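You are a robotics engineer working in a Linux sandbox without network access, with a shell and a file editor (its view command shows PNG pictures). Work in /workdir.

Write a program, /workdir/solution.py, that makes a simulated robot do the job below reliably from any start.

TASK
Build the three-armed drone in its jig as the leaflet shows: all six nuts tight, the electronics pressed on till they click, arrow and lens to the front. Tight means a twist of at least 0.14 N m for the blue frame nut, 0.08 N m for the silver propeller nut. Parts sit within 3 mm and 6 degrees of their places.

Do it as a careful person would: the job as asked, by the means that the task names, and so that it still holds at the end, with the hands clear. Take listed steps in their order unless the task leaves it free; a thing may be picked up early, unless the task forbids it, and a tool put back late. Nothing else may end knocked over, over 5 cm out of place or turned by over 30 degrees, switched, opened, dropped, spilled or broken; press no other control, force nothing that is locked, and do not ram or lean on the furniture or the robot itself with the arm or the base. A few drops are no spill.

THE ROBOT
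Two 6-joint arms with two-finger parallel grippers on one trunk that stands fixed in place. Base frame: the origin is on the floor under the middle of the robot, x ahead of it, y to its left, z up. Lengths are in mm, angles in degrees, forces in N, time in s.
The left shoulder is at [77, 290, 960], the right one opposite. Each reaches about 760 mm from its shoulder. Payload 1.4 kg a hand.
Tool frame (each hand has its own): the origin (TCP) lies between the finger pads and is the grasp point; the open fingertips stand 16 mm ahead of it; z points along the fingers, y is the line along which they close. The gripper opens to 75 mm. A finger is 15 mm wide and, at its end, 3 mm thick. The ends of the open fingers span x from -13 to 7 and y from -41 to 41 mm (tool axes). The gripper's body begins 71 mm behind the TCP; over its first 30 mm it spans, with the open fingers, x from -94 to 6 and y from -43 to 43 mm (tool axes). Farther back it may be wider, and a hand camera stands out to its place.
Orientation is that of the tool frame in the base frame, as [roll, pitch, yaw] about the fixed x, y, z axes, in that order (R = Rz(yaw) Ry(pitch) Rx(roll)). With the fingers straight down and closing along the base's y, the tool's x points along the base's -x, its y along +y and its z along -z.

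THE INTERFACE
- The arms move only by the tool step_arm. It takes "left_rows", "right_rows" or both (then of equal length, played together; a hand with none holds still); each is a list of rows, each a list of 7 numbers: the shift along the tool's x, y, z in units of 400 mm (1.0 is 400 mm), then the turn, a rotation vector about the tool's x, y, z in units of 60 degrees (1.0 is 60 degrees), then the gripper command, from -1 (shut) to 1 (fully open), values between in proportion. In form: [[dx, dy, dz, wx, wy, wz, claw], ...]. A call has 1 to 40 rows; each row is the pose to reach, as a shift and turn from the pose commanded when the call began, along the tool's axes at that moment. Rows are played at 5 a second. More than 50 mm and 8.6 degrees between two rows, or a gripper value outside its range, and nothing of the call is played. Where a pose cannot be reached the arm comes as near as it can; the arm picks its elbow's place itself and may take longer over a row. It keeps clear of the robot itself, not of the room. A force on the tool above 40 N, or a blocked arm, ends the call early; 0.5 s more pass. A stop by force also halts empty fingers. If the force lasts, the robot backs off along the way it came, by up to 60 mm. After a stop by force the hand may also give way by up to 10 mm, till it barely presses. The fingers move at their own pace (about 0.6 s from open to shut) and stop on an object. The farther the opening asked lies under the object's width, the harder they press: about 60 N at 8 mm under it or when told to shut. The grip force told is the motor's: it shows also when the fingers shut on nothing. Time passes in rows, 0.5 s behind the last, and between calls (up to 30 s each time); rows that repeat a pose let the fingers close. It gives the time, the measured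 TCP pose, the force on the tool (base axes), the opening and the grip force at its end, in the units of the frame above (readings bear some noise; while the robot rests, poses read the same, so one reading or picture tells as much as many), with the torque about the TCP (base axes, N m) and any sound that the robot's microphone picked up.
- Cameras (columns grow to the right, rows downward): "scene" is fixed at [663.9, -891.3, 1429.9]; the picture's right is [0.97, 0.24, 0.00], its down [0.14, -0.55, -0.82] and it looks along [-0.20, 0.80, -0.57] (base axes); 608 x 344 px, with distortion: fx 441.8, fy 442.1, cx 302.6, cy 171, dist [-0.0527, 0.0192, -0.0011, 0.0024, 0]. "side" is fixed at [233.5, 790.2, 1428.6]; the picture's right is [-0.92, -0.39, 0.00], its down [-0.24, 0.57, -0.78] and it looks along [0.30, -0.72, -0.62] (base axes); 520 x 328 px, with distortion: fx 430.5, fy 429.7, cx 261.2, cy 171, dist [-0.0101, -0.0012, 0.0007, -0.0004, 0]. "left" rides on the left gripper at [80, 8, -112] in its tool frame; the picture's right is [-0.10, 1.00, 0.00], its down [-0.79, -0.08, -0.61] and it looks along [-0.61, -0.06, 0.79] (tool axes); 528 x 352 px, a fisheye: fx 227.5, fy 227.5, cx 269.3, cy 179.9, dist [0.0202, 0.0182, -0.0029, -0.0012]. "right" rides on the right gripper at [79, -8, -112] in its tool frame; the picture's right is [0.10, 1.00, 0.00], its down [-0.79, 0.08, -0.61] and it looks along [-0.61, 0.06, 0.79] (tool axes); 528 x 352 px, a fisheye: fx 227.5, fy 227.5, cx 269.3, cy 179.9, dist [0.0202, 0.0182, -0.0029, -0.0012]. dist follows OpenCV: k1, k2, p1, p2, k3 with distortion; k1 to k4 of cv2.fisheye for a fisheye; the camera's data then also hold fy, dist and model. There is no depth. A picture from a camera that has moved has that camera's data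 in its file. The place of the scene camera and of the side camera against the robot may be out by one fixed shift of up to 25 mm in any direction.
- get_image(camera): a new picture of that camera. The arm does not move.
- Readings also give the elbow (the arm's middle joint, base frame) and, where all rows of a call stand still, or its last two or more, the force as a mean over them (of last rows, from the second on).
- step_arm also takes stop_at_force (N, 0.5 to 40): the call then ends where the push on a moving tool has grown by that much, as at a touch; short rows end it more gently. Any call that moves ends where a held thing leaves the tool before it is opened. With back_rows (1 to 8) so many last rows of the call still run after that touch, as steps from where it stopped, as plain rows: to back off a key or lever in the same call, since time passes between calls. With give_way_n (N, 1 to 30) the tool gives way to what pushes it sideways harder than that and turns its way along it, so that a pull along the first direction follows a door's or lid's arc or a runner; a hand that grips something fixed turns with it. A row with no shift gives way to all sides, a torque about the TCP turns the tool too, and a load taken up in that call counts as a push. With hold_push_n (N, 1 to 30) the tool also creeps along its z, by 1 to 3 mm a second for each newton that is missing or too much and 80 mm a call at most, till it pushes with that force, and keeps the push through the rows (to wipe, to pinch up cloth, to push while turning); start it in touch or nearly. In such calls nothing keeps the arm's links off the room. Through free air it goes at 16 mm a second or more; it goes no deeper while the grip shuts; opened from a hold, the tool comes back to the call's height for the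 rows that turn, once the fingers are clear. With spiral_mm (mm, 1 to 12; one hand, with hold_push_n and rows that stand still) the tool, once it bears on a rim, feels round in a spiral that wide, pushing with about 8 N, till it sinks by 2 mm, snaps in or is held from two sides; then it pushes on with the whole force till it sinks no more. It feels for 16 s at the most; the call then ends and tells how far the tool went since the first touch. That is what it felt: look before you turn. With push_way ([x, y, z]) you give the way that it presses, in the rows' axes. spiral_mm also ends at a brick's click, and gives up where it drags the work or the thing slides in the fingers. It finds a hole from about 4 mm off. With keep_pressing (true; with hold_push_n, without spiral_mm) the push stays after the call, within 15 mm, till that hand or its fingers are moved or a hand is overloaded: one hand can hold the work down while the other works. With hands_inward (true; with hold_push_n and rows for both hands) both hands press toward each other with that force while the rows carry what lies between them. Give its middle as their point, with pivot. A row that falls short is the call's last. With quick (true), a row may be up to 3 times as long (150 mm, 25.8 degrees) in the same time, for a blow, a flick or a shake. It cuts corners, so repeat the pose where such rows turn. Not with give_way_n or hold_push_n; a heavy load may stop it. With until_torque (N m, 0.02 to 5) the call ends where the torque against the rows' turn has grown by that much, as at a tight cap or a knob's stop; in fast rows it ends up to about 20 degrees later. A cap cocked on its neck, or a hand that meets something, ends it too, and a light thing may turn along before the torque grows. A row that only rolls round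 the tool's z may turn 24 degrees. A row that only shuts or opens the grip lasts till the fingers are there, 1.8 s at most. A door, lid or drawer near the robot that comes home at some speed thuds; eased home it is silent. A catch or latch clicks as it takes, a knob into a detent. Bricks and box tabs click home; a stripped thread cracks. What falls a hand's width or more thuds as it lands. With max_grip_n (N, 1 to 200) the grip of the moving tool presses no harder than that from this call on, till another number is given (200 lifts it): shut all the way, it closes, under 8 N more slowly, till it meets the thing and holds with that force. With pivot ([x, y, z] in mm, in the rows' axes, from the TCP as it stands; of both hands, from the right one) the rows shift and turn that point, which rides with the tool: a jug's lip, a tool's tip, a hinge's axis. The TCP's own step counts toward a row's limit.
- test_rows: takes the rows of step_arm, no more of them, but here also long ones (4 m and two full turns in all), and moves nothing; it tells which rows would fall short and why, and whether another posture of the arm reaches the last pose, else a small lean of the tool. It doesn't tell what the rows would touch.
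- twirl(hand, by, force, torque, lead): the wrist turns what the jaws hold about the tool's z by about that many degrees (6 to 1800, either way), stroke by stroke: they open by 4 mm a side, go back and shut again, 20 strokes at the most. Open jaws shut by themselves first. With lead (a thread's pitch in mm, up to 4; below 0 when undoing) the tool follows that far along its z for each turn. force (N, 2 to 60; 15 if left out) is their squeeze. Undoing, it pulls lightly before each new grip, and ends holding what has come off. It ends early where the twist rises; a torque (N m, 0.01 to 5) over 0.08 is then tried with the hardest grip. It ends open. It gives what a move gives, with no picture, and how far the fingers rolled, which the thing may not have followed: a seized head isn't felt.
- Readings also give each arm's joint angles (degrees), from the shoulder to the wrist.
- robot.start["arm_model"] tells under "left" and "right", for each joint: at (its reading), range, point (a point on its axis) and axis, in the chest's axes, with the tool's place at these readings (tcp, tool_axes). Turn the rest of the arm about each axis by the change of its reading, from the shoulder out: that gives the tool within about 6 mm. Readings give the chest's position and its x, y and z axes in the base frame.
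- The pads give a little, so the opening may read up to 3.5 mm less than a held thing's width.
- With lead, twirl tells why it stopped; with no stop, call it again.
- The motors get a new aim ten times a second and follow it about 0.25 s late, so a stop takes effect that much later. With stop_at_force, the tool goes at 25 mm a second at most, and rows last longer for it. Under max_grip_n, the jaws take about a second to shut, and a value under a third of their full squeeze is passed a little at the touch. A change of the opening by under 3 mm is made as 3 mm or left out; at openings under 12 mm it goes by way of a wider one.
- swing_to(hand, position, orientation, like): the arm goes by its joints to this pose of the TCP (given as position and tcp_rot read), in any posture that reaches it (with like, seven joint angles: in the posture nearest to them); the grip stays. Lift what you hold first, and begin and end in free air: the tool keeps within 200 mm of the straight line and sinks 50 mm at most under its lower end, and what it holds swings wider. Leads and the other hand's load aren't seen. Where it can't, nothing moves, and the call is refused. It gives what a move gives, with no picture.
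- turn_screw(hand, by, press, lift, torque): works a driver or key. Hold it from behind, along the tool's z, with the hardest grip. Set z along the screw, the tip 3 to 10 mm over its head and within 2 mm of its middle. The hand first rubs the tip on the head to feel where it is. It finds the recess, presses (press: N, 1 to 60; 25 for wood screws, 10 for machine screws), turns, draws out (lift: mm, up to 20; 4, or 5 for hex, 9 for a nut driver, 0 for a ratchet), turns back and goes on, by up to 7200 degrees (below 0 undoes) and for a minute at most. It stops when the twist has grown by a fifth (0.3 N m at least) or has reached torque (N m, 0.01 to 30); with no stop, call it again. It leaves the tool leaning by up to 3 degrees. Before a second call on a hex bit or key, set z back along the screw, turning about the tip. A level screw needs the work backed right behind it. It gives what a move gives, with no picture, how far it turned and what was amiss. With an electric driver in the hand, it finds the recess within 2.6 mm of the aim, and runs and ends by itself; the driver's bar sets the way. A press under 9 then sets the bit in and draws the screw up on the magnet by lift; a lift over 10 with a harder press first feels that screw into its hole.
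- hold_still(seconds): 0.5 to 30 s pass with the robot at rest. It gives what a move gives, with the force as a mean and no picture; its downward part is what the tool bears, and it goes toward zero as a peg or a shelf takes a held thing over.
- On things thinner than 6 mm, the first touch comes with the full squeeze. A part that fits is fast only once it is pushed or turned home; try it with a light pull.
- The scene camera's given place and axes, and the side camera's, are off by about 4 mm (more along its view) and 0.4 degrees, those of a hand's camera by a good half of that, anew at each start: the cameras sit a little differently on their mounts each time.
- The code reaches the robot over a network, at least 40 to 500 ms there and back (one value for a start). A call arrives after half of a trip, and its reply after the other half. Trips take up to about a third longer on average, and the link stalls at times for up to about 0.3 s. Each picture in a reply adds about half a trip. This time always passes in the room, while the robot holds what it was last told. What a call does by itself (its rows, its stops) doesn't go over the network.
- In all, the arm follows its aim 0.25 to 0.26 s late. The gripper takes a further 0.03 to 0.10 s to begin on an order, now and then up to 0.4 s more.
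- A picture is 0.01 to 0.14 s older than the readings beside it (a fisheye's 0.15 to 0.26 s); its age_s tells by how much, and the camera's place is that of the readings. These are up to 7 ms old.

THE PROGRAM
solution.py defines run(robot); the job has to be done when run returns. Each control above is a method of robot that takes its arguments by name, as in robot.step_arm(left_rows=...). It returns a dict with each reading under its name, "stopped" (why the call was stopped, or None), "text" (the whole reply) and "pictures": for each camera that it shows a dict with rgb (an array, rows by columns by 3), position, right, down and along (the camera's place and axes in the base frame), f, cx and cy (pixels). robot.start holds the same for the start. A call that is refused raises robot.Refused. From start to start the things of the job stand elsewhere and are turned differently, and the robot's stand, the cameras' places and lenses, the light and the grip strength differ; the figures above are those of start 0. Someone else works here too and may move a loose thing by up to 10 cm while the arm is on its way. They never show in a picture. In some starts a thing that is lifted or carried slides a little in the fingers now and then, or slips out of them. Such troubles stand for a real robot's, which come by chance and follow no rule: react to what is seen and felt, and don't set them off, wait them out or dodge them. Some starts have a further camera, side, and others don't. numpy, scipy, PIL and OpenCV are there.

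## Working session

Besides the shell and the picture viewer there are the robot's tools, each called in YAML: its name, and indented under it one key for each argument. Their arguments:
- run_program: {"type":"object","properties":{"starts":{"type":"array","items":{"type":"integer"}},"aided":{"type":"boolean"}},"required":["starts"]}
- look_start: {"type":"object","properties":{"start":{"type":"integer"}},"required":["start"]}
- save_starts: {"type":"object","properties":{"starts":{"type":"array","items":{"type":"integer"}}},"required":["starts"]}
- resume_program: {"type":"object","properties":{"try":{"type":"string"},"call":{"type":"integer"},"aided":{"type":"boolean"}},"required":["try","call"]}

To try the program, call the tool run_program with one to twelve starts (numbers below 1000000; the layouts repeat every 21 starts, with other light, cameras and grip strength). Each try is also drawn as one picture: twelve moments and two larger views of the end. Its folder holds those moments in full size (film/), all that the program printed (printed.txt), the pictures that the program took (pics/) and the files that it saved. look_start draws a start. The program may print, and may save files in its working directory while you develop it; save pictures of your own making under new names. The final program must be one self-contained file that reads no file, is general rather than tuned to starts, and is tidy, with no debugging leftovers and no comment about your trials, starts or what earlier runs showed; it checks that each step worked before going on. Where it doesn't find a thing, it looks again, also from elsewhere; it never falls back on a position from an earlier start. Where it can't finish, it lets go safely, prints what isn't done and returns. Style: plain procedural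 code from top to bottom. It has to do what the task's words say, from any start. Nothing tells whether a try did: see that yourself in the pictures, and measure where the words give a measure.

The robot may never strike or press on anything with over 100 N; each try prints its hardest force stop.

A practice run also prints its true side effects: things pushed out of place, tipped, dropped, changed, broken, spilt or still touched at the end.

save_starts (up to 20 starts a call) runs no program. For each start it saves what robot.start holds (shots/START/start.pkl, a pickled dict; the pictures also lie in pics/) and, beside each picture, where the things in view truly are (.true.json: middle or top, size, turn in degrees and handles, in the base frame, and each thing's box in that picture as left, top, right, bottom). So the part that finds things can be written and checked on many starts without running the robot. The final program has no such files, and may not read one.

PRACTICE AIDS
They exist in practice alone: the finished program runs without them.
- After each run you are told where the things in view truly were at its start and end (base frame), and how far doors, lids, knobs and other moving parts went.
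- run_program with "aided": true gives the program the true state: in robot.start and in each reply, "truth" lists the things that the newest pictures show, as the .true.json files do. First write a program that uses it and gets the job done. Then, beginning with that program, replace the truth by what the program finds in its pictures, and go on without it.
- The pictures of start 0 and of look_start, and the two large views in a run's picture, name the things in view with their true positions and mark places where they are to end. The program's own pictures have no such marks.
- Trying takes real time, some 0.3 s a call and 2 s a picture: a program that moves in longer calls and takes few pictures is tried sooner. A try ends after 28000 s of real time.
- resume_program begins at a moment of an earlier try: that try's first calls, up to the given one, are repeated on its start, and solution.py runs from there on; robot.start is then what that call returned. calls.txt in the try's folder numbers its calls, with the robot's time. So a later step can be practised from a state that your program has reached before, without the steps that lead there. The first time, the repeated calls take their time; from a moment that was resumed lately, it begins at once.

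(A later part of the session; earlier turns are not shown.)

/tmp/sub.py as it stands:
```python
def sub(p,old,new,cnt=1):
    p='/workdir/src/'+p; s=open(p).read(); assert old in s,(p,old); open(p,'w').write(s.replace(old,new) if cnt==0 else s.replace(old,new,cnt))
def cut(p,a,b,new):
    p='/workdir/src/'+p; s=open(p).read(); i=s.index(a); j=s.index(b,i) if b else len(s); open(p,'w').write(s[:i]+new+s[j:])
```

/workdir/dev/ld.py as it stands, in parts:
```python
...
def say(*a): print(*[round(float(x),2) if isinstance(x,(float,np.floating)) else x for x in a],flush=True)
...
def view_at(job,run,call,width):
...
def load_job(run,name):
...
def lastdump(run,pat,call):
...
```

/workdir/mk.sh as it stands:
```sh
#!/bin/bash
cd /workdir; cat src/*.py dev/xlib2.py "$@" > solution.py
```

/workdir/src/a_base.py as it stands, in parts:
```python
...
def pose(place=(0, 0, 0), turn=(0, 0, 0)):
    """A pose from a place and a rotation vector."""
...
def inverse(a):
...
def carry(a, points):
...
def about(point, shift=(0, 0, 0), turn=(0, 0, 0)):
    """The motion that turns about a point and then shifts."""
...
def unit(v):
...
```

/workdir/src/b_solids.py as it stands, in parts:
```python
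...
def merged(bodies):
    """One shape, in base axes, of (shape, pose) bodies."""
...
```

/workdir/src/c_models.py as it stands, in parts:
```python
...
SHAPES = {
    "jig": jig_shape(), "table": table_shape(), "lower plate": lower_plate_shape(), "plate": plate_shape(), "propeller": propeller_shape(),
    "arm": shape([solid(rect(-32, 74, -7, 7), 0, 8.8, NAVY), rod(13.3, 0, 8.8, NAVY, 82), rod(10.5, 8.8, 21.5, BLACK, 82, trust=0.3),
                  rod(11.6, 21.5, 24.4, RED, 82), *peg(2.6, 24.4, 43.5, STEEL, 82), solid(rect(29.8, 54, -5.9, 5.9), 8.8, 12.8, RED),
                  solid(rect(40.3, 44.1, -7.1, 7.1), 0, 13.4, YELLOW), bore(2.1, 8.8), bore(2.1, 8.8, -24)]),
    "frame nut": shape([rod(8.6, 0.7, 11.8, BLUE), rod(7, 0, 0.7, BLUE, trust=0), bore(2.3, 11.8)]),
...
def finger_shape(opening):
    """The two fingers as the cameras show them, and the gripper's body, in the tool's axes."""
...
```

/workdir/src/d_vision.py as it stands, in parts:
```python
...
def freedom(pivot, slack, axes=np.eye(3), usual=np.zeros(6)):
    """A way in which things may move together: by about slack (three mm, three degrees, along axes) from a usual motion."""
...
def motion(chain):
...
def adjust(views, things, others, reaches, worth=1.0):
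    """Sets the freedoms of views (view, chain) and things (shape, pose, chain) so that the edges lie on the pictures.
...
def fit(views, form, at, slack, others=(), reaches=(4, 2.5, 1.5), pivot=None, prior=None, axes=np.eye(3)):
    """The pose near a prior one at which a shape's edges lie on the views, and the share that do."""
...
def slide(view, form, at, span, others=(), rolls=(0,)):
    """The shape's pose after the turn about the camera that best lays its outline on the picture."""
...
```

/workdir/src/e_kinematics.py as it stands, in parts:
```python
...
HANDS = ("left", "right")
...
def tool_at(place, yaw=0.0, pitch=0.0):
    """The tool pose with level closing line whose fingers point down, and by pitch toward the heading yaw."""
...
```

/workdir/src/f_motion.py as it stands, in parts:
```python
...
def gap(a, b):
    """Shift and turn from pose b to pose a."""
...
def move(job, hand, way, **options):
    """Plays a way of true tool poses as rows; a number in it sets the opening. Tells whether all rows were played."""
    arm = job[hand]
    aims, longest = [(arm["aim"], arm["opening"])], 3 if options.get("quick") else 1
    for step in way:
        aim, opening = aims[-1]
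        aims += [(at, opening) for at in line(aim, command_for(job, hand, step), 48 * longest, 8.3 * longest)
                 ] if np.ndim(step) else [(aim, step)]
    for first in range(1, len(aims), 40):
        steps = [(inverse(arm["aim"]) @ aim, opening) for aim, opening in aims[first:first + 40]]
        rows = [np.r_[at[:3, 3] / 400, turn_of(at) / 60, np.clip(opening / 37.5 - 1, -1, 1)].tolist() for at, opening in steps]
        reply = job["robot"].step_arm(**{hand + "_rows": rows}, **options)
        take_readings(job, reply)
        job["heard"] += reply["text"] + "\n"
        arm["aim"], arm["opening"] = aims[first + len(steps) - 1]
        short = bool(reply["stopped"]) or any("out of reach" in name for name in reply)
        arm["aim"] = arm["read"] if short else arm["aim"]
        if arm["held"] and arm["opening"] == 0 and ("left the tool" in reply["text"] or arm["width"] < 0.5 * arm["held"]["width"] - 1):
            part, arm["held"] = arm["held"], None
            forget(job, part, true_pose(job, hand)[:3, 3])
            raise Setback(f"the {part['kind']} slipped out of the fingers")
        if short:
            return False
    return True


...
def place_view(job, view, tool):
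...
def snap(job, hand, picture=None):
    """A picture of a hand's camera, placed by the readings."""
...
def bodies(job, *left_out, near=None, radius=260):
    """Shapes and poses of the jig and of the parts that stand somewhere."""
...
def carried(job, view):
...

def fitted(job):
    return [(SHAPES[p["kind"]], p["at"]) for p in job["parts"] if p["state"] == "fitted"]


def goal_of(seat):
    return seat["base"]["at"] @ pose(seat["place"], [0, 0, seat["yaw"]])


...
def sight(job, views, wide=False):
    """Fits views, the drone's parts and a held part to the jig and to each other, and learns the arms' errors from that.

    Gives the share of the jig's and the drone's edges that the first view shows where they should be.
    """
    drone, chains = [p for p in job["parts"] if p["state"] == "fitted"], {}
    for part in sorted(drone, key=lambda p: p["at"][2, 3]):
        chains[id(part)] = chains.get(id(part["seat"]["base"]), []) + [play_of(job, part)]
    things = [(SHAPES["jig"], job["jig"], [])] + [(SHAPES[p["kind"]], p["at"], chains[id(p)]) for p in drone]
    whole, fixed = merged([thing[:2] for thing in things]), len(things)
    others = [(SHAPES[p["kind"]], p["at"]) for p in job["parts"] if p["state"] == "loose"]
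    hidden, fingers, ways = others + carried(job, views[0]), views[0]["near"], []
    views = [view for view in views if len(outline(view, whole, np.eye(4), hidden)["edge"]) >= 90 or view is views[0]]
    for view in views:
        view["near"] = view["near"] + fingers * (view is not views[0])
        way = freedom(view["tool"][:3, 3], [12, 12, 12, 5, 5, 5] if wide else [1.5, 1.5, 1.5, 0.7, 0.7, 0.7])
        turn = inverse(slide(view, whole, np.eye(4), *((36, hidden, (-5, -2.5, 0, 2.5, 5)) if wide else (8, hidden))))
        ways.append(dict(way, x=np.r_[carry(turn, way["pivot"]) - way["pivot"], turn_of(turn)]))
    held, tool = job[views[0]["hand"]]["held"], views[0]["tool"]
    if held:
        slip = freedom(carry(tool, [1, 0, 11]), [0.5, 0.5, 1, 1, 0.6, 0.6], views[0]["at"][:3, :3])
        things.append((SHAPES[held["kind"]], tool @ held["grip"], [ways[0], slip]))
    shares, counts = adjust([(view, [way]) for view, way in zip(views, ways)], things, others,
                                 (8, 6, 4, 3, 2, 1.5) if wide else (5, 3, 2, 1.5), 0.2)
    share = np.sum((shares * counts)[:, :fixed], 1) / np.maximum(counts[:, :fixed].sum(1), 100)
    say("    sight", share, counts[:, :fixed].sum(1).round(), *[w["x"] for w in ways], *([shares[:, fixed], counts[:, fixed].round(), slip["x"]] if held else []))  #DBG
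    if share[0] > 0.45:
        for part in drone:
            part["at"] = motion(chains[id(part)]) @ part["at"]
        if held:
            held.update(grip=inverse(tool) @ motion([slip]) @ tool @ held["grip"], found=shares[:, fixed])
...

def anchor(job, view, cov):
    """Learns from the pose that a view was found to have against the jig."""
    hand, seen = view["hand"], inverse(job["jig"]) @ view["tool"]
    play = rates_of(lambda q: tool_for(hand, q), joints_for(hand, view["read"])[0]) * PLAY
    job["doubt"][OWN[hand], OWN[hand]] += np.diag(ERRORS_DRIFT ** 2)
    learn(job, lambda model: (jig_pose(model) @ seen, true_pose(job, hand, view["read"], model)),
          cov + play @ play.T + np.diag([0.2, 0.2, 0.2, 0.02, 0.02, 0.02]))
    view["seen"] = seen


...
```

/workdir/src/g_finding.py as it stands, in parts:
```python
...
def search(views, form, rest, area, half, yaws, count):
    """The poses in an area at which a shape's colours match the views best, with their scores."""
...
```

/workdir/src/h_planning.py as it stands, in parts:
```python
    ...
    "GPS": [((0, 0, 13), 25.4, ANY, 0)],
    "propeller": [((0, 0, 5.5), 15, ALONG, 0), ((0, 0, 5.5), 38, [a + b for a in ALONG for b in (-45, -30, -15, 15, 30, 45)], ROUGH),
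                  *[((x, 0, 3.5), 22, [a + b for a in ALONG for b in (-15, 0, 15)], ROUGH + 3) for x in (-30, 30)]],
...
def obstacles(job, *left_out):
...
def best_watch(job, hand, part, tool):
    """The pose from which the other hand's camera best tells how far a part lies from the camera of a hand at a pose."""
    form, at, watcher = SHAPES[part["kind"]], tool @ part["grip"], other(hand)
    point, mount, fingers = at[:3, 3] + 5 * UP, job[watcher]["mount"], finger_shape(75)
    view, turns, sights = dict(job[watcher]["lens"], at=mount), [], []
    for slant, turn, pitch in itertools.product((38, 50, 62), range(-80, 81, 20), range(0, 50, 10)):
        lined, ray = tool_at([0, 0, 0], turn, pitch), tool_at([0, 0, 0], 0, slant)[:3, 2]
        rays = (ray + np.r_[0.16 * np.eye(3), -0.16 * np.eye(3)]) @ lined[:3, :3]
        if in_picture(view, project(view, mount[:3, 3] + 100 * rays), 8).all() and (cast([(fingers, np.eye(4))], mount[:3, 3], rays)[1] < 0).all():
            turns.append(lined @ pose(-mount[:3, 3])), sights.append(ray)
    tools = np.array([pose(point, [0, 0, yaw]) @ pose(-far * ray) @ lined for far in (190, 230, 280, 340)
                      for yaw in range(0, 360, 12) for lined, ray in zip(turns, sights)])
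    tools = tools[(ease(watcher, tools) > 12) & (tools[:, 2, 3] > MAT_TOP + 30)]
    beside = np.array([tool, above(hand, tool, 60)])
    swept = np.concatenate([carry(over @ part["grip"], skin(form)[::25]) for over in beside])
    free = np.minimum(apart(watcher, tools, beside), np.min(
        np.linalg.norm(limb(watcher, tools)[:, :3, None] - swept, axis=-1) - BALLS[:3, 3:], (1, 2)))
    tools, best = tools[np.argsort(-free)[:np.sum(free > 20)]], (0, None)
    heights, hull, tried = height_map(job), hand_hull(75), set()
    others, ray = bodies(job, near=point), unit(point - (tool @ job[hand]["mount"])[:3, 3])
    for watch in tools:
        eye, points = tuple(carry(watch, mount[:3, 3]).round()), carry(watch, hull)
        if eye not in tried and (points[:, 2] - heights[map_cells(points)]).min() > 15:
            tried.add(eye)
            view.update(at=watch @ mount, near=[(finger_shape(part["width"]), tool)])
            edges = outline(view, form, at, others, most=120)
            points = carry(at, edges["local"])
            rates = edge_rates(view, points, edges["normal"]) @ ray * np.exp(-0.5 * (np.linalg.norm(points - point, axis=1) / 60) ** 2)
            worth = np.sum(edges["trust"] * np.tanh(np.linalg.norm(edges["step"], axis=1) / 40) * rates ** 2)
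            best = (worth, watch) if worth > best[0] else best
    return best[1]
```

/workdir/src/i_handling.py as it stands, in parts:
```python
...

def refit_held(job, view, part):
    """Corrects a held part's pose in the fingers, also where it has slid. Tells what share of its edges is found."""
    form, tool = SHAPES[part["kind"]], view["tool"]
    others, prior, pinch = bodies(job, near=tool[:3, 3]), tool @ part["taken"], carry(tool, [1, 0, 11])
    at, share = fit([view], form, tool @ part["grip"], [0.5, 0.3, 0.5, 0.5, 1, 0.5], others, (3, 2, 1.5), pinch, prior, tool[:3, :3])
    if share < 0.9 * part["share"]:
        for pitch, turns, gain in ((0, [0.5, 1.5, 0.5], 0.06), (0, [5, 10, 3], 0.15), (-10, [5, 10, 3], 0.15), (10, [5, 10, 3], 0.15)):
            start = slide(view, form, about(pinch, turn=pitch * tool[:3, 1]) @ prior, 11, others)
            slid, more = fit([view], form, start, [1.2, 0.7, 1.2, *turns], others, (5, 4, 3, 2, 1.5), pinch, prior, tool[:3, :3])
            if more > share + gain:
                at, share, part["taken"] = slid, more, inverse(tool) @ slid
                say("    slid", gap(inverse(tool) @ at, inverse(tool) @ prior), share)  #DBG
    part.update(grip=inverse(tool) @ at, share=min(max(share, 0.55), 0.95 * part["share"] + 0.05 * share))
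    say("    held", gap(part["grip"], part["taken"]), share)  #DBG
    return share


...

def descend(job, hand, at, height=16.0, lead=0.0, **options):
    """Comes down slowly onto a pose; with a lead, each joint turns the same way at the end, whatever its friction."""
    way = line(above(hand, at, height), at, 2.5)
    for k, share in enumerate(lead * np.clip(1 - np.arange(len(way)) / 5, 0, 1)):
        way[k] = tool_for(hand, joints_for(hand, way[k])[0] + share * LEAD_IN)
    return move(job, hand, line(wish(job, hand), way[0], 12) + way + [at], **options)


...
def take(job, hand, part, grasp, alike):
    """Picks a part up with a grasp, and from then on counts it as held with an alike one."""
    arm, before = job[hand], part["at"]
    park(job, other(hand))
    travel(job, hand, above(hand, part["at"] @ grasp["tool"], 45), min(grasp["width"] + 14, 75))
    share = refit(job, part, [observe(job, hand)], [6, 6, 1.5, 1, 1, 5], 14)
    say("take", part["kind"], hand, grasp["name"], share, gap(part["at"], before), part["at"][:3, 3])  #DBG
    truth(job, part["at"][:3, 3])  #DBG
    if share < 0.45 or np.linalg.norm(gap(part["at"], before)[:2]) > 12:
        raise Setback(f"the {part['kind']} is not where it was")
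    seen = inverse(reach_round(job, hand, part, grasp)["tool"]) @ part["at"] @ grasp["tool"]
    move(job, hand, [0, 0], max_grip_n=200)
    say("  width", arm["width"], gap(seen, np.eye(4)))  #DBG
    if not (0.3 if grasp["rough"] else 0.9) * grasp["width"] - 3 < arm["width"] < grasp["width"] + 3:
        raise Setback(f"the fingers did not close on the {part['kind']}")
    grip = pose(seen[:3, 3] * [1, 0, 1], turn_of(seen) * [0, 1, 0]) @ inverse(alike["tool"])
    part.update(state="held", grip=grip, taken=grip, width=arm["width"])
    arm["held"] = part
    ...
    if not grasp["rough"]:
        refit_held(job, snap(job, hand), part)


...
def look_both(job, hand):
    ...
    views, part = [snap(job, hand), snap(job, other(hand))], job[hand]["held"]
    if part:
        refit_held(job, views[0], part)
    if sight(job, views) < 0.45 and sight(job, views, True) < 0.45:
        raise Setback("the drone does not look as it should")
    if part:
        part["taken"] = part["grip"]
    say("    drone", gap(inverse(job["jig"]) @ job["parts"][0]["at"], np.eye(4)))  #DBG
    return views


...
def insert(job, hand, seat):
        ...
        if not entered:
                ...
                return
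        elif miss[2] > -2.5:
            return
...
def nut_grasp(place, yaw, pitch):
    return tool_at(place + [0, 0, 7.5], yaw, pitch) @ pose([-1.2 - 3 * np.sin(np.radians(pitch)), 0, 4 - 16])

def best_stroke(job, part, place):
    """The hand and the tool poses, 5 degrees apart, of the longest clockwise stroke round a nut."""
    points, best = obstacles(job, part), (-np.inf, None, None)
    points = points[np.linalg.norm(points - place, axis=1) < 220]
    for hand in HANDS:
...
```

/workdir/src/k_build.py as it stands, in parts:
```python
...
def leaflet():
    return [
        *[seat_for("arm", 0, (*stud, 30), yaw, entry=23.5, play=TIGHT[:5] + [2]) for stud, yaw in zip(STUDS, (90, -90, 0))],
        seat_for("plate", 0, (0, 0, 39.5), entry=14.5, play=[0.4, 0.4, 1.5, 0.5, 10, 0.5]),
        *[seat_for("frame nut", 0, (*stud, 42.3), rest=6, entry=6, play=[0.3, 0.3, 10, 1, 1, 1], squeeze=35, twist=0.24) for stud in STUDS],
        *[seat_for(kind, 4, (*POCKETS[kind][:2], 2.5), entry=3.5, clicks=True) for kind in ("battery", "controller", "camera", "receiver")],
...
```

View /tmp/s.png

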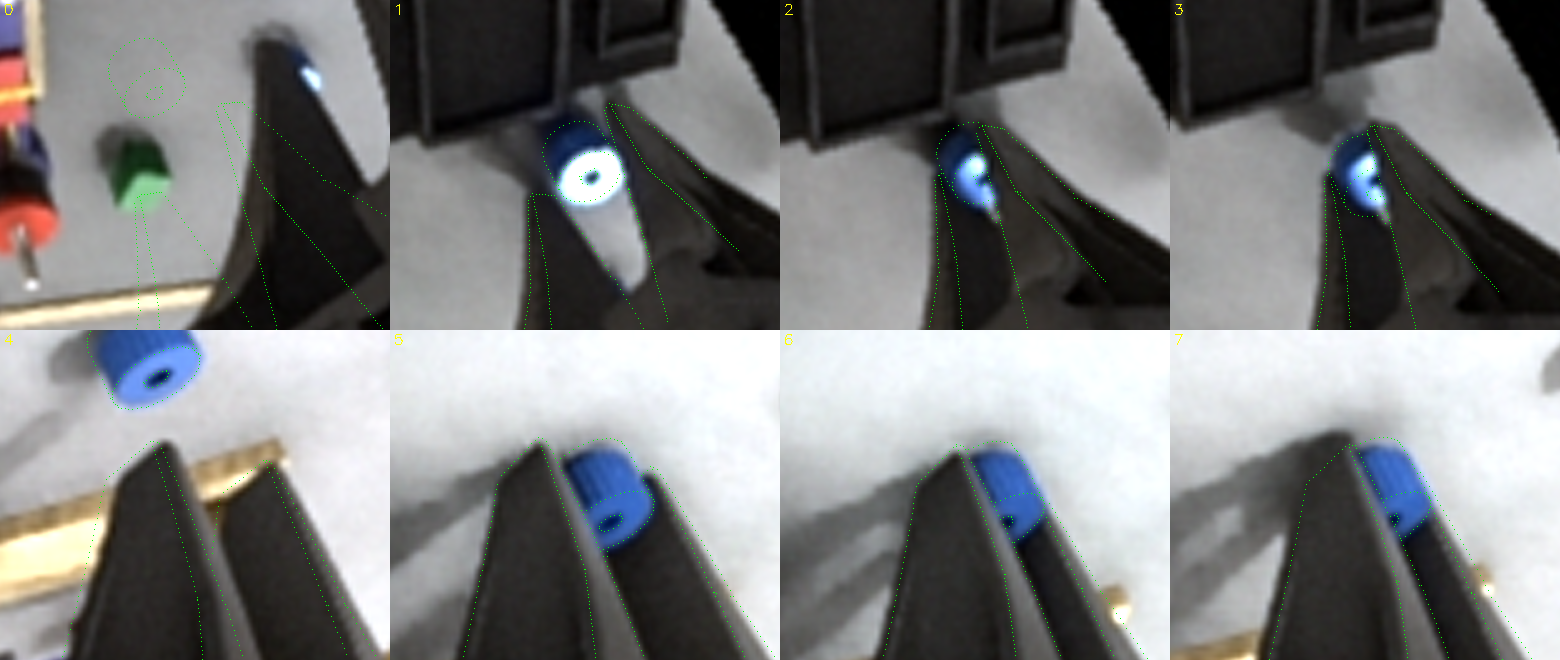

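```bash
cd /workdir; python - <<'E'
exec(open('/tmp/sub.py').read())
cut('f_motion.py','    held, tool = job[views[0]','    shares, counts = adjust','')
sub('f_motion.py','whole, fixed = merged([thing[:2] for thing in things]), len(things)','whole = merged([thing[:2] for thing in things])')
cut('f_motion.py','    shares, counts = adjust','def anchor','''    shares, counts = adjust([(view, [way]) for view, way in zip(views, ways)], things, hidden,
                            (8, 6, 4, 3, 2, 1.5) if wide else (5, 3, 2, 1.5), 0.2)
    share = np.sum(shares * counts, 1) / np.maximum(counts.sum(1), 100)
    say("    sight", share, counts.sum(1).round(), *[w["x"] for w in ways])  #DBG
    if share[0] > 0.45:
        for part in drone:
            part["at"] = motion(chains[id(part)]) @ part["at"]
        for view, way, good in zip(views, ways, share > 0.45):
            if good:
                place_view(job, view, motion([way]) @ view["tool"])
                anchor(job, view, way["cov"])
    return share[0]


''')
cut('f_motion.py','    others = [(SHAPES[p["kind"]], p["at"]) for p in job["parts"] if p["state"] == "loose"]','    for view in views:\n        view["near"]','''    hidden = [(SHAPES[p["kind"]], p["at"]) for p in job["parts"] if p["state"] == "loose"] + carried(job, views[0])
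    hidden, ways = hidden + views[0]["near"] * (len(views) > 1), []
''')
sub('f_motion.py','''        view["near"] = view["near"] + fingers * (view is not views[0])
''','')
sub('f_motion.py',"Fits views, the drone's parts and a held part to the jig","Fits views and the drone's parts to the jig")
cut('f_motion.py','def fitted(job)','def goal_of','')
cut('i_handling.py','def refit_held','def descend','''def refit_held(job, views, part):
    """Corrects a held part's pose in the fingers, also where it has slid. Only a second view tells its distance well."""
    form, tool, axes = SHAPES[part["kind"]], views[0]["tool"], views[0]["at"][:3, :3]
    others, prior, pinch = bodies(job, near=tool[:3, 3]), tool @ part["grip"], carry(tool, [1, 0, 11])
    at, share = fit(views[:1], form, prior, [0.5, 0.5, 0.1, 1, 0.3, 0.3], others, (3, 2, 1.5), pinch, prior, axes)
    if share < 0.9 * part["share"]:
        for pitch, turns, gain in ((0, [0.5, 1.5, 0.5], 0.06), (0, [5, 10, 3], 0.15), (-10, [5, 10, 3], 0.15), (10, [5, 10, 3], 0.15)):
            start = slide(views[0], form, about(pinch, turn=pitch * tool[:3, 1]) @ prior, 11, others)
            slid, more = fit(views[:1], form, start, [1.2, 0.7, 1.2, *turns], others, (5, 4, 3, 2, 1.5), pinch, prior, tool[:3, :3])
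            if more > share + gain:
                at, share = slid, more
                say("    slid", gap(inverse(tool) @ at, inverse(tool) @ prior), share)  #DBG
    part["share"] = min(max(share, 0.55), 0.95 * part["share"] + 0.05 * share)
    if len(views) > 1:
        ray, best, views[1]["near"] = unit(pinch - views[0]["at"][:3, 3]), (0, at), views[1]["near"][:1] + views[0]["near"]
        for shift in (0, -2, 2, -4, 4):
            trial, _ = fit(views, form, pose(shift * ray) @ at, [0.4, 0.4, 2, 0.7, 0.5, 0.5], others, (3, 2, 1.5), pinch, at, axes)
            good, count = (m[0, 0] for m in adjust([(views[1], [])], [(form, trial, [freedom(pinch, np.zeros(6))])], others, (1.5,)))
            score = good * count / (count + 15) - 0.01 * abs(shift)
            best = (score, trial) if score > best[0] else best
        say("    depth", best[0], count, (best[1] - at)[:3, 3] @ ray)  #DBG
        at = best[1] if best[0] > 0.2 else at
    part["grip"] = inverse(tool) @ at
    say("    held", gap(part["grip"], inverse(tool) @ prior), share)  #DBG


def tip_height(tool):
    return carry(tool, [[7, 0, 15], [-5, 0, 15]])[:, 2].min()


''')
sub('i_handling.py','''    if part:
        refit_held(job, views[0], part)
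''','')
sub('i_handling.py','''        part["taken"] = part["grip"]
''','''        refit_held(job, views, part)
''')
sub('i_handling.py','refit_held(job, snap(job, hand), part)','refit_held(job, [snap(job, hand)], part)')
sub('i_handling.py','grip=grip, taken=grip,','grip=grip,')
sub('i_handling.py','elif miss[2] > -2.5:','elif miss[2] > -min(3.5, 0.45 * entry):')
sub('i_handling.py','tool_at(place + [0, 0, 7.5], yaw, pitch)','tool_at(place + [0, 0, 8.5], yaw, pitch)')
sub('i_handling.py','''    points, best = obstacles(job, part), (-np.inf, None, None)
''','''    level = [dict(p, at=goal_of(p["seat"])) if p["kind"] == "plate" else p for p in job["parts"] if p is not part]
    points, best = obstacles(dict(job, parts=level)), (-np.inf, None, None)
''')
sub('h_planning.py','near=[(finger_shape(part["width"]), tool)])','near=[(finger_shape(part["width"]), tool @ pose([x, 0, 2])) for x in (-2, 2)])')
sub('h_planning.py','* rates ** 2)','* np.abs(rates) ** 1.3)')
sub('h_planning.py','(ray + np.r_[0.16 * np.eye(3), -0.16 * np.eye(3)])','(ray + np.r_[0.2 * np.eye(3), -0.2 * np.eye(3)])')
sub('k_build.py','(*stud, 30), yaw, entry=23.5','(*stud, 30.7), yaw, entry=24')
sub('k_build.py','(0, 0, 39.5), entry=14.5','(0, 0, 40), entry=14.5')
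sub('k_build.py','(*stud, 42.3), rest=6, entry=6,','(*stud, 42.5), rest=5.5, entry=6.3,')
E
cat > /tmp/w5.py <<'E'
exec(open('/workdir/dev/ld.py').read())
_s=say; say=lambda *a:_s(*a) if 'depth' in a[0] or 'slid' in a[0] else None
for run,calls in (('027_start9',(180,183,186,198,274,283,340)),('027_start0',(213,219,222,225,155,158,192)),('027_start4',(180,183,186,122)),('027_start1',(179,188,191,130))):
  name=None
  for call in calls:
    if lastdump(run,'held',call)!=name: name=lastdump(run,'held',call); job=load_job(run,name); h=[h for h in HANDS if job[h]['held']][0]; part=job[h]['held']; seat=job['seats'][len(job['built'])-1]
    V=[view_at(job,run,call-1,job[h]['width']),view_at(job,run,call,75)]
    sight(job,V); refit_held(job,V,part); at=V[0]['tool']@part['grip']
    _s(run,call,part['kind'],carry(inverse(job['parts'][0]['at']),at[:3,3]),part['grip'][:3,3])
E
python /tmp/w5.py | paste - - | sed -E 's/ +/ /g; s/\[ /[/g'; python /tmp/w.py
```

```text
 depth 0.19 18.0 -3.58	027_start9 180 frame nut [1.36 46.1 57.55] [3.3 -0.38 16.54]
 depth 0.23 21.0 -3.64	027_start9 183 frame nut [-2.75 44.2 60.25] [5.44 -0.31 13.6 ]
 depth 0.36 20.0 0.04	027_start9 186 frame nut [-2.9 42.8 53.58] [5.5 -0.32 13.63]
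 depth 0.38 20.0 0.16	027_start9 198 frame nut [-2.56 44. 53.57] [5.43 -0.15 13.76]
 depth 0.23 26.0 -1.67	027_start9 274 frame nut [0.78 47.94 57.01] [5.25 0.16 14.23]
 depth 0.34 25.0 -0.47	027_start9 283 frame nut [-1.32 45.87 54.2 ] [5.5 -0.08 13.86]
 depth 0.37 28.0 -3.17	027_start9 340 frame nut [-0.29 48.25 58.37] [6.83 0.08 13.4 ]
 depth 0.49 33.0 -1.03	027_start0 213 frame nut [0.54 46.4 60.29] [5.74 -0.18 16. ]
 depth 0.48 32.0 -0.32	027_start0 219 frame nut [-0.98 45.47 53.77] [5.95 -0.08 15.73]
 depth 0.5 33.0 0.06	027_start0 222 frame nut [0.46 43.51 50.96] [5.91 -0.07 15.78]
 depth 0.41 32.0 -0.21	027_start0 225 frame nut [-0.19 43.92 47.73] [6.07 -0. 15.65]
 depth 0.71 281.5 -1.12	027_start0 155 arm [63.99 0.24 47.05] [37.84 0.29 -12.04]
 depth 0.69 262.2 0.01	027_start0 158 arm [65.02 -0.37 31.93] [37.8 0.33 -12.04]
 depth 0.73 254.8 -0.95	027_start0 192 plate [0.81 -0.35 39.92] [-15.16 -0.23 46.6 ]
 depth 0.37 31.0 -1.95	027_start4 180 frame nut [-1.35 45. 60.24] [4.43 0.08 14.8 ]
 depth 0.45 32.0 -1.31	027_start4 183 frame nut [-1.99 43.6 54.04] [5.21 -0.03 13.74]
 depth 0.41 38.0 0.23	027_start4 186 frame nut [-0.22 44.52 52.99] [5.07 0.05 13.9 ]
 depth 0.7 229.9 -0.56	027_start4 122 arm [64.76 0.4 33.22] [41.87 0.73 -5.08]
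 depth 0.33 26.0 -2.12	027_start1 179 frame nut [-1.58 46.87 59.97] [3.97 -0.14 15.27]
 depth 0.37 22.0 -0.11	027_start1 188 frame nut [0.23 44. 51.29] [3.96 -0.2 15.15]
 depth 0.34 22.0 -0.54	027_start1 191 frame nut [-0.04 43.71 47.51] [4.24 -0.31 14.74]
 depth 0.63 249.9 -2.66	027_start1 130 arm [63.91 -0.56 32.42] [38.5 -0. -21.07]Traceback (most recent call last):
  File "/tmp/w.py", line 9, in <module>
    name=f.split('/')[-1][:-4]; job=load(run,name); k=int(name[4:name.index('_')]); seat=SEATS[k]; seat['base']=job['built'][seat['on']]
                                                                                         ^^^^^
NameError: name 'SEATS' is not defined
```

```bash
cd /workdir; sed -i 's/if best\[0\] > 0.2 else at/if best[0] > 0.15 else at/' src/i_handling.py; ./mk.sh; python /tmp/lint.py
cp /tmp/sub.py /tmp/lint.py dev/; cat > dev/sm.py <<'E'
# short summary of runs: sm.py 029 [starts]
import sys,glob,re
for d in sorted(glob.glob(f'/workdir/runs/{sys.argv[1]}_start*'),key=lambda d:int(d.split('start')[1])):
    if len(sys.argv)>2 and d.split('start')[1] not in sys.argv[2:]: continue
    out=[]; n=0
    try: L=open(d+'/log.txt').read().split('\n')
    except Exception: continue
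    for l in L:
        w=l.split()
        if l.startswith('DUMP seat'): out.append('\n %s@%s t%d:'%(w[1][4:],w[2],float(w[4])))
        elif l.startswith('PLAN'): m=re.match(r'PLAN (.*) (left|right) (\S+) (True|False)',l); out.append(' %s %s%s%s'%(m[1].replace('propeller','prop'),m[2][0].upper(),round(float(m[3])),'' if m[4]=='True' else '(stage)'))
        elif l.startswith('  misfit'): out.append('.')
        elif l.startswith('  press'): out.append('p')
        elif l.startswith('    slid'): out.append('~')
        elif l.startswith('stroke'): out.append(' stroke %s%s'%(w[1][0].upper(),w[2]))
        elif l.startswith('TIGHT'): out.append(' '+' '.join(w[1:]))
        elif l.startswith('RAKE'): out.append(' rake')
        elif l.startswith('CHECK'): m=re.search(r'([\d.]+) \[',l); out.append(' ck%s'%m[1])
        elif l.startswith('SETBACK'): out.append(' [!'+l[8:].replace('the ','')+']')
        elif l.startswith('OUTLIER'): out.append('o')
        elif l.startswith('HEARD'):
            for k in ('click','thud','crack','left the tool'):
                if k in l: out.append(' <%s %s>'%(k,w[1]))
        elif l.startswith('TIME'): out.append('\n '+' '.join(w[:6]))
    print('==',d.split('/')[-1],''.join(out))
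E
```

```text
unused: ['json', 'of', 'resume', 'run', 'state', 'tr', 'truth_parts']
```

run_program:
  starts: [0,1,2,4,9]
  aided: true

```text
start 0: the program ran to its end; ended at 1071 s after 586 calls; force stops 0; side effects: tc frame was pushed out of place; picture: runs/029_start0/film.png
truly, at the start (base frame, mm): motor arm middle [349.0, -254.0, 764.0], turned -105.0 degrees; orange propeller middle [556.0, -216.0, 746.0], turned 111.0 degrees; motor arm middle [423.0, -230.0, 764.0], turned -88.0 degrees; orange propeller middle [608.0, -314.0, 746.0], turned -2.0 degrees; motor arm middle [469.0, -222.0, 764.0], turned -90.0 degrees; orange propeller middle [489.0, -362.0, 744.0], turned -12.0 degrees; upper frame plate middle [711.0, 297.0, 760.0], turned -105.0 degrees; blue frame nut middle [425.0, 155.0, 748.0], turned -6.0 degrees; blue frame nut middle [338.0, 118.0, 748.0], turned -95.0 degrees; blue frame nut middle [363.0, 173.0, 748.0], turned -94.0 degrees; silver propeller nut middle [536.0, -98.0, 751.0], turned -99.0 degrees; silver propeller nut middle [568.0, -138.0, 751.0], turned 36.0 degrees; silver propeller nut middle [678.0, 97.0, 751.0], turned 160.0 degrees; flight controller middle [410.0, 349.0, 749.0], turned 18.0 degrees; flight battery middle [443.0, 225.0, 751.0], turned -77.0 degrees; nose camera middle [348.0, -105.0, 752.0], turned 141.0 degrees
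truly, at the end (base frame, mm): motor arm middle [462.0, 304.0, 789.0], turned 103.0 degrees; orange propeller middle [556.0, -216.0, 746.0], turned 111.0 degrees; motor arm middle [573.0, 255.0, 789.0], turned 15.0 degrees; orange propeller middle [608.0, -314.0, 746.0], turned -2.0 degrees; motor arm middle [501.0, 158.0, 789.0], turned -73.0 degrees; orange propeller middle [489.0, -362.0, 744.0], turned -12.0 degrees; upper frame plate middle [474.0, 229.0, 795.0], turned -75.0 degrees; blue frame nut middle [492.0, 189.0, 786.0], turned -104.0 degrees; blue frame nut middle [542.0, 248.0, 786.0], turned 165.0 degrees; blue frame nut middle [469.0, 274.0, 786.0], turned -133.0 degrees; silver propeller nut middle [536.0, -98.0, 751.0], turned -99.0 degrees; silver propeller nut middle [568.0, -138.0, 751.0], turned 36.0 degrees; silver propeller nut middle [678.0, 97.0, 751.0], turned 160.0 degrees; flight controller middle [410.0, 349.0, 749.0], turned 18.0 degrees; flight battery middle [440.0, 220.0, 789.0], turned -75.0 degrees; nose camera middle [348.0, -105.0, 752.0], turned 141.0 degrees
Setback: the arm is not where it was.
Setback: the battery does not go onto its seat.
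Setback: the battery is not where it was.
Setback: the battery is not where it was.
Setback: the battery is not where it was.
Setback: the battery is not where it was.
Not fitted: battery, controller, camera, receiver, antenna, GPS, propeller, propeller, propeller, propeller nut, propeller nut, propeller nut.

start 1: the program ran to its end; ended at 1148 s after 617 calls; force stops 0; side effects: none; picture: runs/029_start1/film.png
truly, at the start (base frame, mm): motor arm middle [329.0, -199.0, 764.0], turned -82.0 degrees; orange propeller middle [506.0, -125.0, 746.0], turned -166.0 degrees; motor arm middle [395.0, -236.0, 764.0], turned -101.0 degrees; orange propeller middle [575.0, -191.0, 746.0], turned -20.0 degrees; motor arm middle [479.0, -223.0, 764.0], turned -83.0 degrees; orange propeller middle [513.0, -356.0, 745.0], turned 150.0 degrees; upper frame plate middle [428.0, 351.0, 764.0], turned 23.0 degrees; blue frame nut middle [327.0, 198.0, 748.0], turned -113.0 degrees; blue frame nut middle [329.0, 30.0, 748.0], turned -68.0 degrees; blue frame nut middle [388.0, 122.0, 748.0], turned -108.0 degrees; silver propeller nut middle [580.0, -58.0, 751.0], turned -80.0 degrees; silver propeller nut middle [608.0, -101.0, 751.0], turned -21.0 degrees; silver propeller nut middle [668.0, 4.0, 751.0], turned -54.0 degrees; flight controller middle [554.0, 268.0, 749.0], turned -74.0 degrees; flight battery middle [572.0, 165.0, 751.0], turned -56.0 degrees; nose camera middle [355.0, -49.0, 752.0], turned 174.0 degrees
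truly, at the end (base frame, mm): motor arm middle [570.0, 25.0, 795.0], turned -1.0 degrees; orange propeller middle [506.0, -125.0, 746.0], turned -166.0 degrees; motor arm middle [476.0, -50.0, 795.0], turned -88.0 degrees; orange propeller middle [575.0, -191.0, 746.0], turned -20.0 degrees; motor arm middle [476.0, 100.0, 795.0], turned 88.0 degrees; orange propeller middle [513.0, -356.0, 745.0], turned 150.0 degrees; upper frame plate middle [467.0, 25.0, 801.0], turned -90.0 degrees; blue frame nut middle [475.0, 69.0, 792.0], turned 168.0 degrees; blue frame nut middle [475.0, -19.0, 792.0], turned 7.0 degrees; blue frame nut middle [539.0, 25.0, 792.0], turned 145.0 degrees; silver propeller nut middle [580.0, -58.0, 751.0], turned -80.0 degrees; silver propeller nut middle [608.0, -101.0, 751.0], turned -21.0 degrees; silver propeller nut middle [668.0, 4.0, 751.0], turned -54.0 degrees; flight controller middle [554.0, 268.0, 749.0], turned -74.0 degrees; flight battery middle [572.0, 165.0, 751.0], turned -56.0 degrees; nose camera middle [334.0, -115.0, 752.0], turned 163.0 degrees
Setback: the frame nut does not get tight.
Setback: the frame nut does not get tight.
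Setback: the frame nut does not get tight.
Setback: the frame nut does not get tight.
Setback: the frame nut does not get tight.
Setback: the frame nut does not get tight.
Setback: the frame nut does not get tight.
Setback: the frame nut does not get tight.
Not fitted: frame nut, battery, controller, camera, receiver, antenna, GPS, propeller, propeller, propeller, propeller nut, propeller nut, propeller nut.

start 2: the program ran to its end; ended at 1800 s after 1024 calls; force stops 0; side effects: none; picture: runs/029_start2/film.png
truly, at the start (base frame, mm): motor arm middle [342.0, -163.0, 764.0], turned -89.0 degrees; orange propeller middle [517.0, -132.0, 746.0], turned -171.0 degrees; motor arm middle [407.0, -227.0, 764.0], turned -90.0 degrees; orange propeller middle [424.0, -345.0, 746.0], turned -21.0 degrees; motor arm middle [532.0, -231.0, 764.0], turned -75.0 degrees; orange propeller middle [687.0, -94.0, 746.0], turned 47.0 degrees; upper frame plate middle [428.0, 247.0, 764.0], turned -2.0 degrees; blue frame nut middle [383.0, 99.0, 748.0], turned -58.0 degrees; blue frame nut middle [317.0, 142.0, 748.0], turned -95.0 degrees; blue frame nut middle [352.0, -4.0, 748.0], turned -77.0 degrees; silver propeller nut middle [586.0, -25.0, 751.0], turned -84.0 degrees; silver propeller nut middle [546.0, -63.0, 751.0], turned -124.0 degrees; silver propeller nut middle [610.0, -114.0, 751.0], turned -92.0 degrees; flight controller middle [616.0, 340.0, 749.0], turned -139.0 degrees; flight battery middle [659.0, 129.0, 751.0], turned -133.0 degrees; nose camera middle [532.0, 136.0, 752.0], turned -163.0 degrees
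truly, at the end (base frame, mm): motor arm middle [489.0, 80.0, 795.0], turned 69.0 degrees; orange propeller middle [517.0, -132.0, 746.0], turned -171.0 degrees; motor arm middle [529.0, -35.0, 795.0], turned -19.0 degrees; orange propeller middle [424.0, -345.0, 746.0], turned -21.0 degrees; motor arm middle [386.0, 15.0, 795.0], turned 159.0 degrees; orange propeller middle [687.0, -94.0, 746.0], turned 47.0 degrees; upper frame plate middle [455.0, -17.0, 801.0], turned -19.0 degrees; blue frame nut middle [415.0, 4.0, 792.0], turned -32.0 degrees; blue frame nut middle [499.0, -24.0, 792.0], turned -127.0 degrees; blue frame nut middle [478.0, 50.0, 792.0], turned -161.0 degrees; silver propeller nut middle [586.0, -25.0, 751.0], turned -84.0 degrees; silver propeller nut middle [546.0, -63.0, 751.0], turned -124.0 degrees; silver propeller nut middle [610.0, -114.0, 751.0], turned -92.0 degrees; flight controller middle [616.0, 340.0, 749.0], turned -139.0 degrees; flight battery middle [444.0, -50.0, 795.0], turned -18.0 degrees; nose camera middle [507.0, 166.0, 752.0], turned 111.0 degrees
Setback: the arm does not go onto its seat.
Setback: the frame nut does not go onto its seat.
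Setback: the frame nut does not get tight.
Setback: the battery does not go onto its seat.
Setback: no loose battery is to be seen.
Setback: no loose battery is to be seen.
Setback: no loose battery is to be seen.
Setback: no loose battery is to be seen.
Not fitted: battery, controller, camera, receiver, antenna, GPS, propeller, propeller, propeller, propeller nut, propeller nut, propeller nut.

start 4: the program ran to its end; ended at 734 s after 373 calls; force stops 0; side effects: none; picture: runs/029_start4/film.png
truly, at the start (base frame, mm): motor arm middle [337.0, -318.0, 764.0], turned -106.0 degrees; orange propeller middle [671.0, -255.0, 746.0], turned -139.0 degrees; motor arm middle [406.0, -285.0, 764.0], turned -91.0 degrees; orange propeller middle [742.0, -330.0, 744.0], turned 12.0 degrees; motor arm middle [463.0, -323.0, 764.0], turned -84.0 degrees; orange propeller middle [520.0, -276.0, 746.0], turned 104.0 degrees; upper frame plate middle [407.0, 200.0, 766.0], turned -46.0 degrees; blue frame nut middle [387.0, 74.0, 748.0], turned 141.0 degrees; blue frame nut middle [325.0, 38.0, 748.0], turned -83.0 degrees; blue frame nut middle [373.0, -82.0, 748.0], turned -26.0 degrees; silver propeller nut middle [599.0, -130.0, 751.0], turned -105.0 degrees; silver propeller nut middle [575.0, -212.0, 751.0], turned -91.0 degrees; silver propeller nut middle [542.0, -165.0, 751.0], turned 99.0 degrees; flight controller middle [618.0, 36.0, 749.0], turned -86.0 degrees; flight battery middle [590.0, 168.0, 751.0], turned 148.0 degrees; nose camera middle [469.0, -423.0, 752.0], turned 71.0 degrees
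truly, at the end (base frame, mm): motor arm middle [571.0, -75.0, 795.0], turned 0.0 degrees; orange propeller middle [671.0, -255.0, 746.0], turned -139.0 degrees; motor arm middle [475.0, -151.0, 795.0], turned -91.0 degrees; orange propeller middle [742.0, -330.0, 744.0], turned 12.0 degrees; motor arm middle [475.0, 0.0, 795.0], turned 90.0 degrees; orange propeller middle [520.0, -276.0, 746.0], turned 104.0 degrees; upper frame plate middle [469.0, -76.0, 801.0], turned -89.0 degrees; blue frame nut middle [475.0, -31.0, 792.0], turned 84.0 degrees; blue frame nut middle [476.0, -119.0, 792.0], turned -38.0 degrees; blue frame nut middle [373.0, -82.0, 748.0], turned -26.0 degrees; silver propeller nut middle [599.0, -130.0, 751.0], turned -105.0 degrees; silver propeller nut middle [575.0, -212.0, 751.0], turned -91.0 degrees; silver propeller nut middle [542.0, -165.0, 751.0], turned 99.0 degrees; flight controller middle [618.0, 36.0, 749.0], turned -86.0 degrees; flight battery middle [590.0, 168.0, 751.0], turned 148.0 degrees; nose camera middle [469.0, -423.0, 752.0], turned 71.0 degrees
Setback: the fingers stop on something beside the frame nut.
Setback: the fingers stop on something beside the frame nut.
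Setback: the fingers stop on something beside the frame nut.
Setback: the fingers stop on something beside the frame nut.
Setback: the fingers stop on something beside the frame nut.
Not fitted: frame nut, battery, controller, camera, receiver, antenna, GPS, propeller, propeller, propeller, propeller nut, propeller nut, propeller nut.

start 9: the program ran to its end; ended at 1503 s after 840 calls; force stops 0; side effects: tc frame was pushed out of place; picture: runs/029_start9/film.png
truly, at the start (base frame, mm): motor arm middle [330.0, -243.0, 764.0], turned -98.0 degrees; orange propeller middle [690.0, 20.0, 746.0], turned 77.0 degrees; motor arm middle [404.0, -283.0, 764.0], turned -97.0 degrees; orange propeller middle [422.0, -424.0, 746.0], turned -3.0 degrees; motor arm middle [475.0, -274.0, 764.0], turned -76.0 degrees; orange propeller middle [609.0, -264.0, 746.0], turned 44.0 degrees; upper frame plate middle [433.0, 240.0, 768.0], turned -90.0 degrees; blue frame nut middle [380.0, 116.0, 748.0], turned 117.0 degrees; blue frame nut middle [350.0, -22.0, 748.0], turned -71.0 degrees; blue frame nut middle [392.0, 57.0, 748.0], turned -102.0 degrees; silver propeller nut middle [552.0, -141.0, 751.0], turned 19.0 degrees; silver propeller nut middle [588.0, -169.0, 751.0], turned -75.0 degrees; silver propeller nut middle [620.0, -131.0, 751.0], turned -56.0 degrees; flight controller middle [602.0, 51.0, 749.0], turned -86.0 degrees; flight battery middle [717.0, 289.0, 750.0], turned 58.0 degrees; nose camera middle [532.0, 82.0, 752.0], turned -114.0 degrees
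truly, at the end (base frame, mm): motor arm middle [550.0, 86.0, 787.0], turned 36.0 degrees; orange propeller middle [690.0, 20.0, 746.0], turned 77.0 degrees; motor arm middle [520.0, -33.0, 792.0], turned -54.0 degrees; orange propeller middle [422.0, -424.0, 746.0], turned -3.0 degrees; motor arm middle [428.0, 87.0, 792.0], turned 127.0 degrees; orange propeller middle [609.0, -264.0, 746.0], turned 44.0 degrees; upper frame plate middle [469.0, 24.0, 798.0], turned -51.0 degrees; blue frame nut middle [446.0, 61.0, 789.0], turned 96.0 degrees; blue frame nut middle [524.0, 67.0, 785.0], turned -81.0 degrees; blue frame nut middle [502.0, -7.0, 789.0], turned -81.0 degrees; silver propeller nut middle [552.0, -141.0, 751.0], turned 19.0 degrees; silver propeller nut middle [588.0, -169.0, 751.0], turned -75.0 degrees; silver propeller nut middle [620.0, -131.0, 751.0], turned -56.0 degrees; flight controller middle [603.0, 50.0, 749.0], turned -83.0 degrees; flight battery middle [441.0, 2.0, 795.0], turned 128.0 degrees; nose camera middle [524.0, 88.0, 752.0], turned -99.0 degrees
Setback: the battery does not go onto its seat.
Setback: the battery slipped out of the fingers.
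Setback: no loose battery is to be seen.
Setback: no loose battery is to be seen.
Setback: no loose battery is to be seen.
Not fitted: battery, controller, camera, receiver, antenna, GPS, propeller, propeller, propeller, propeller nut, propeller nut, propeller nut.
```

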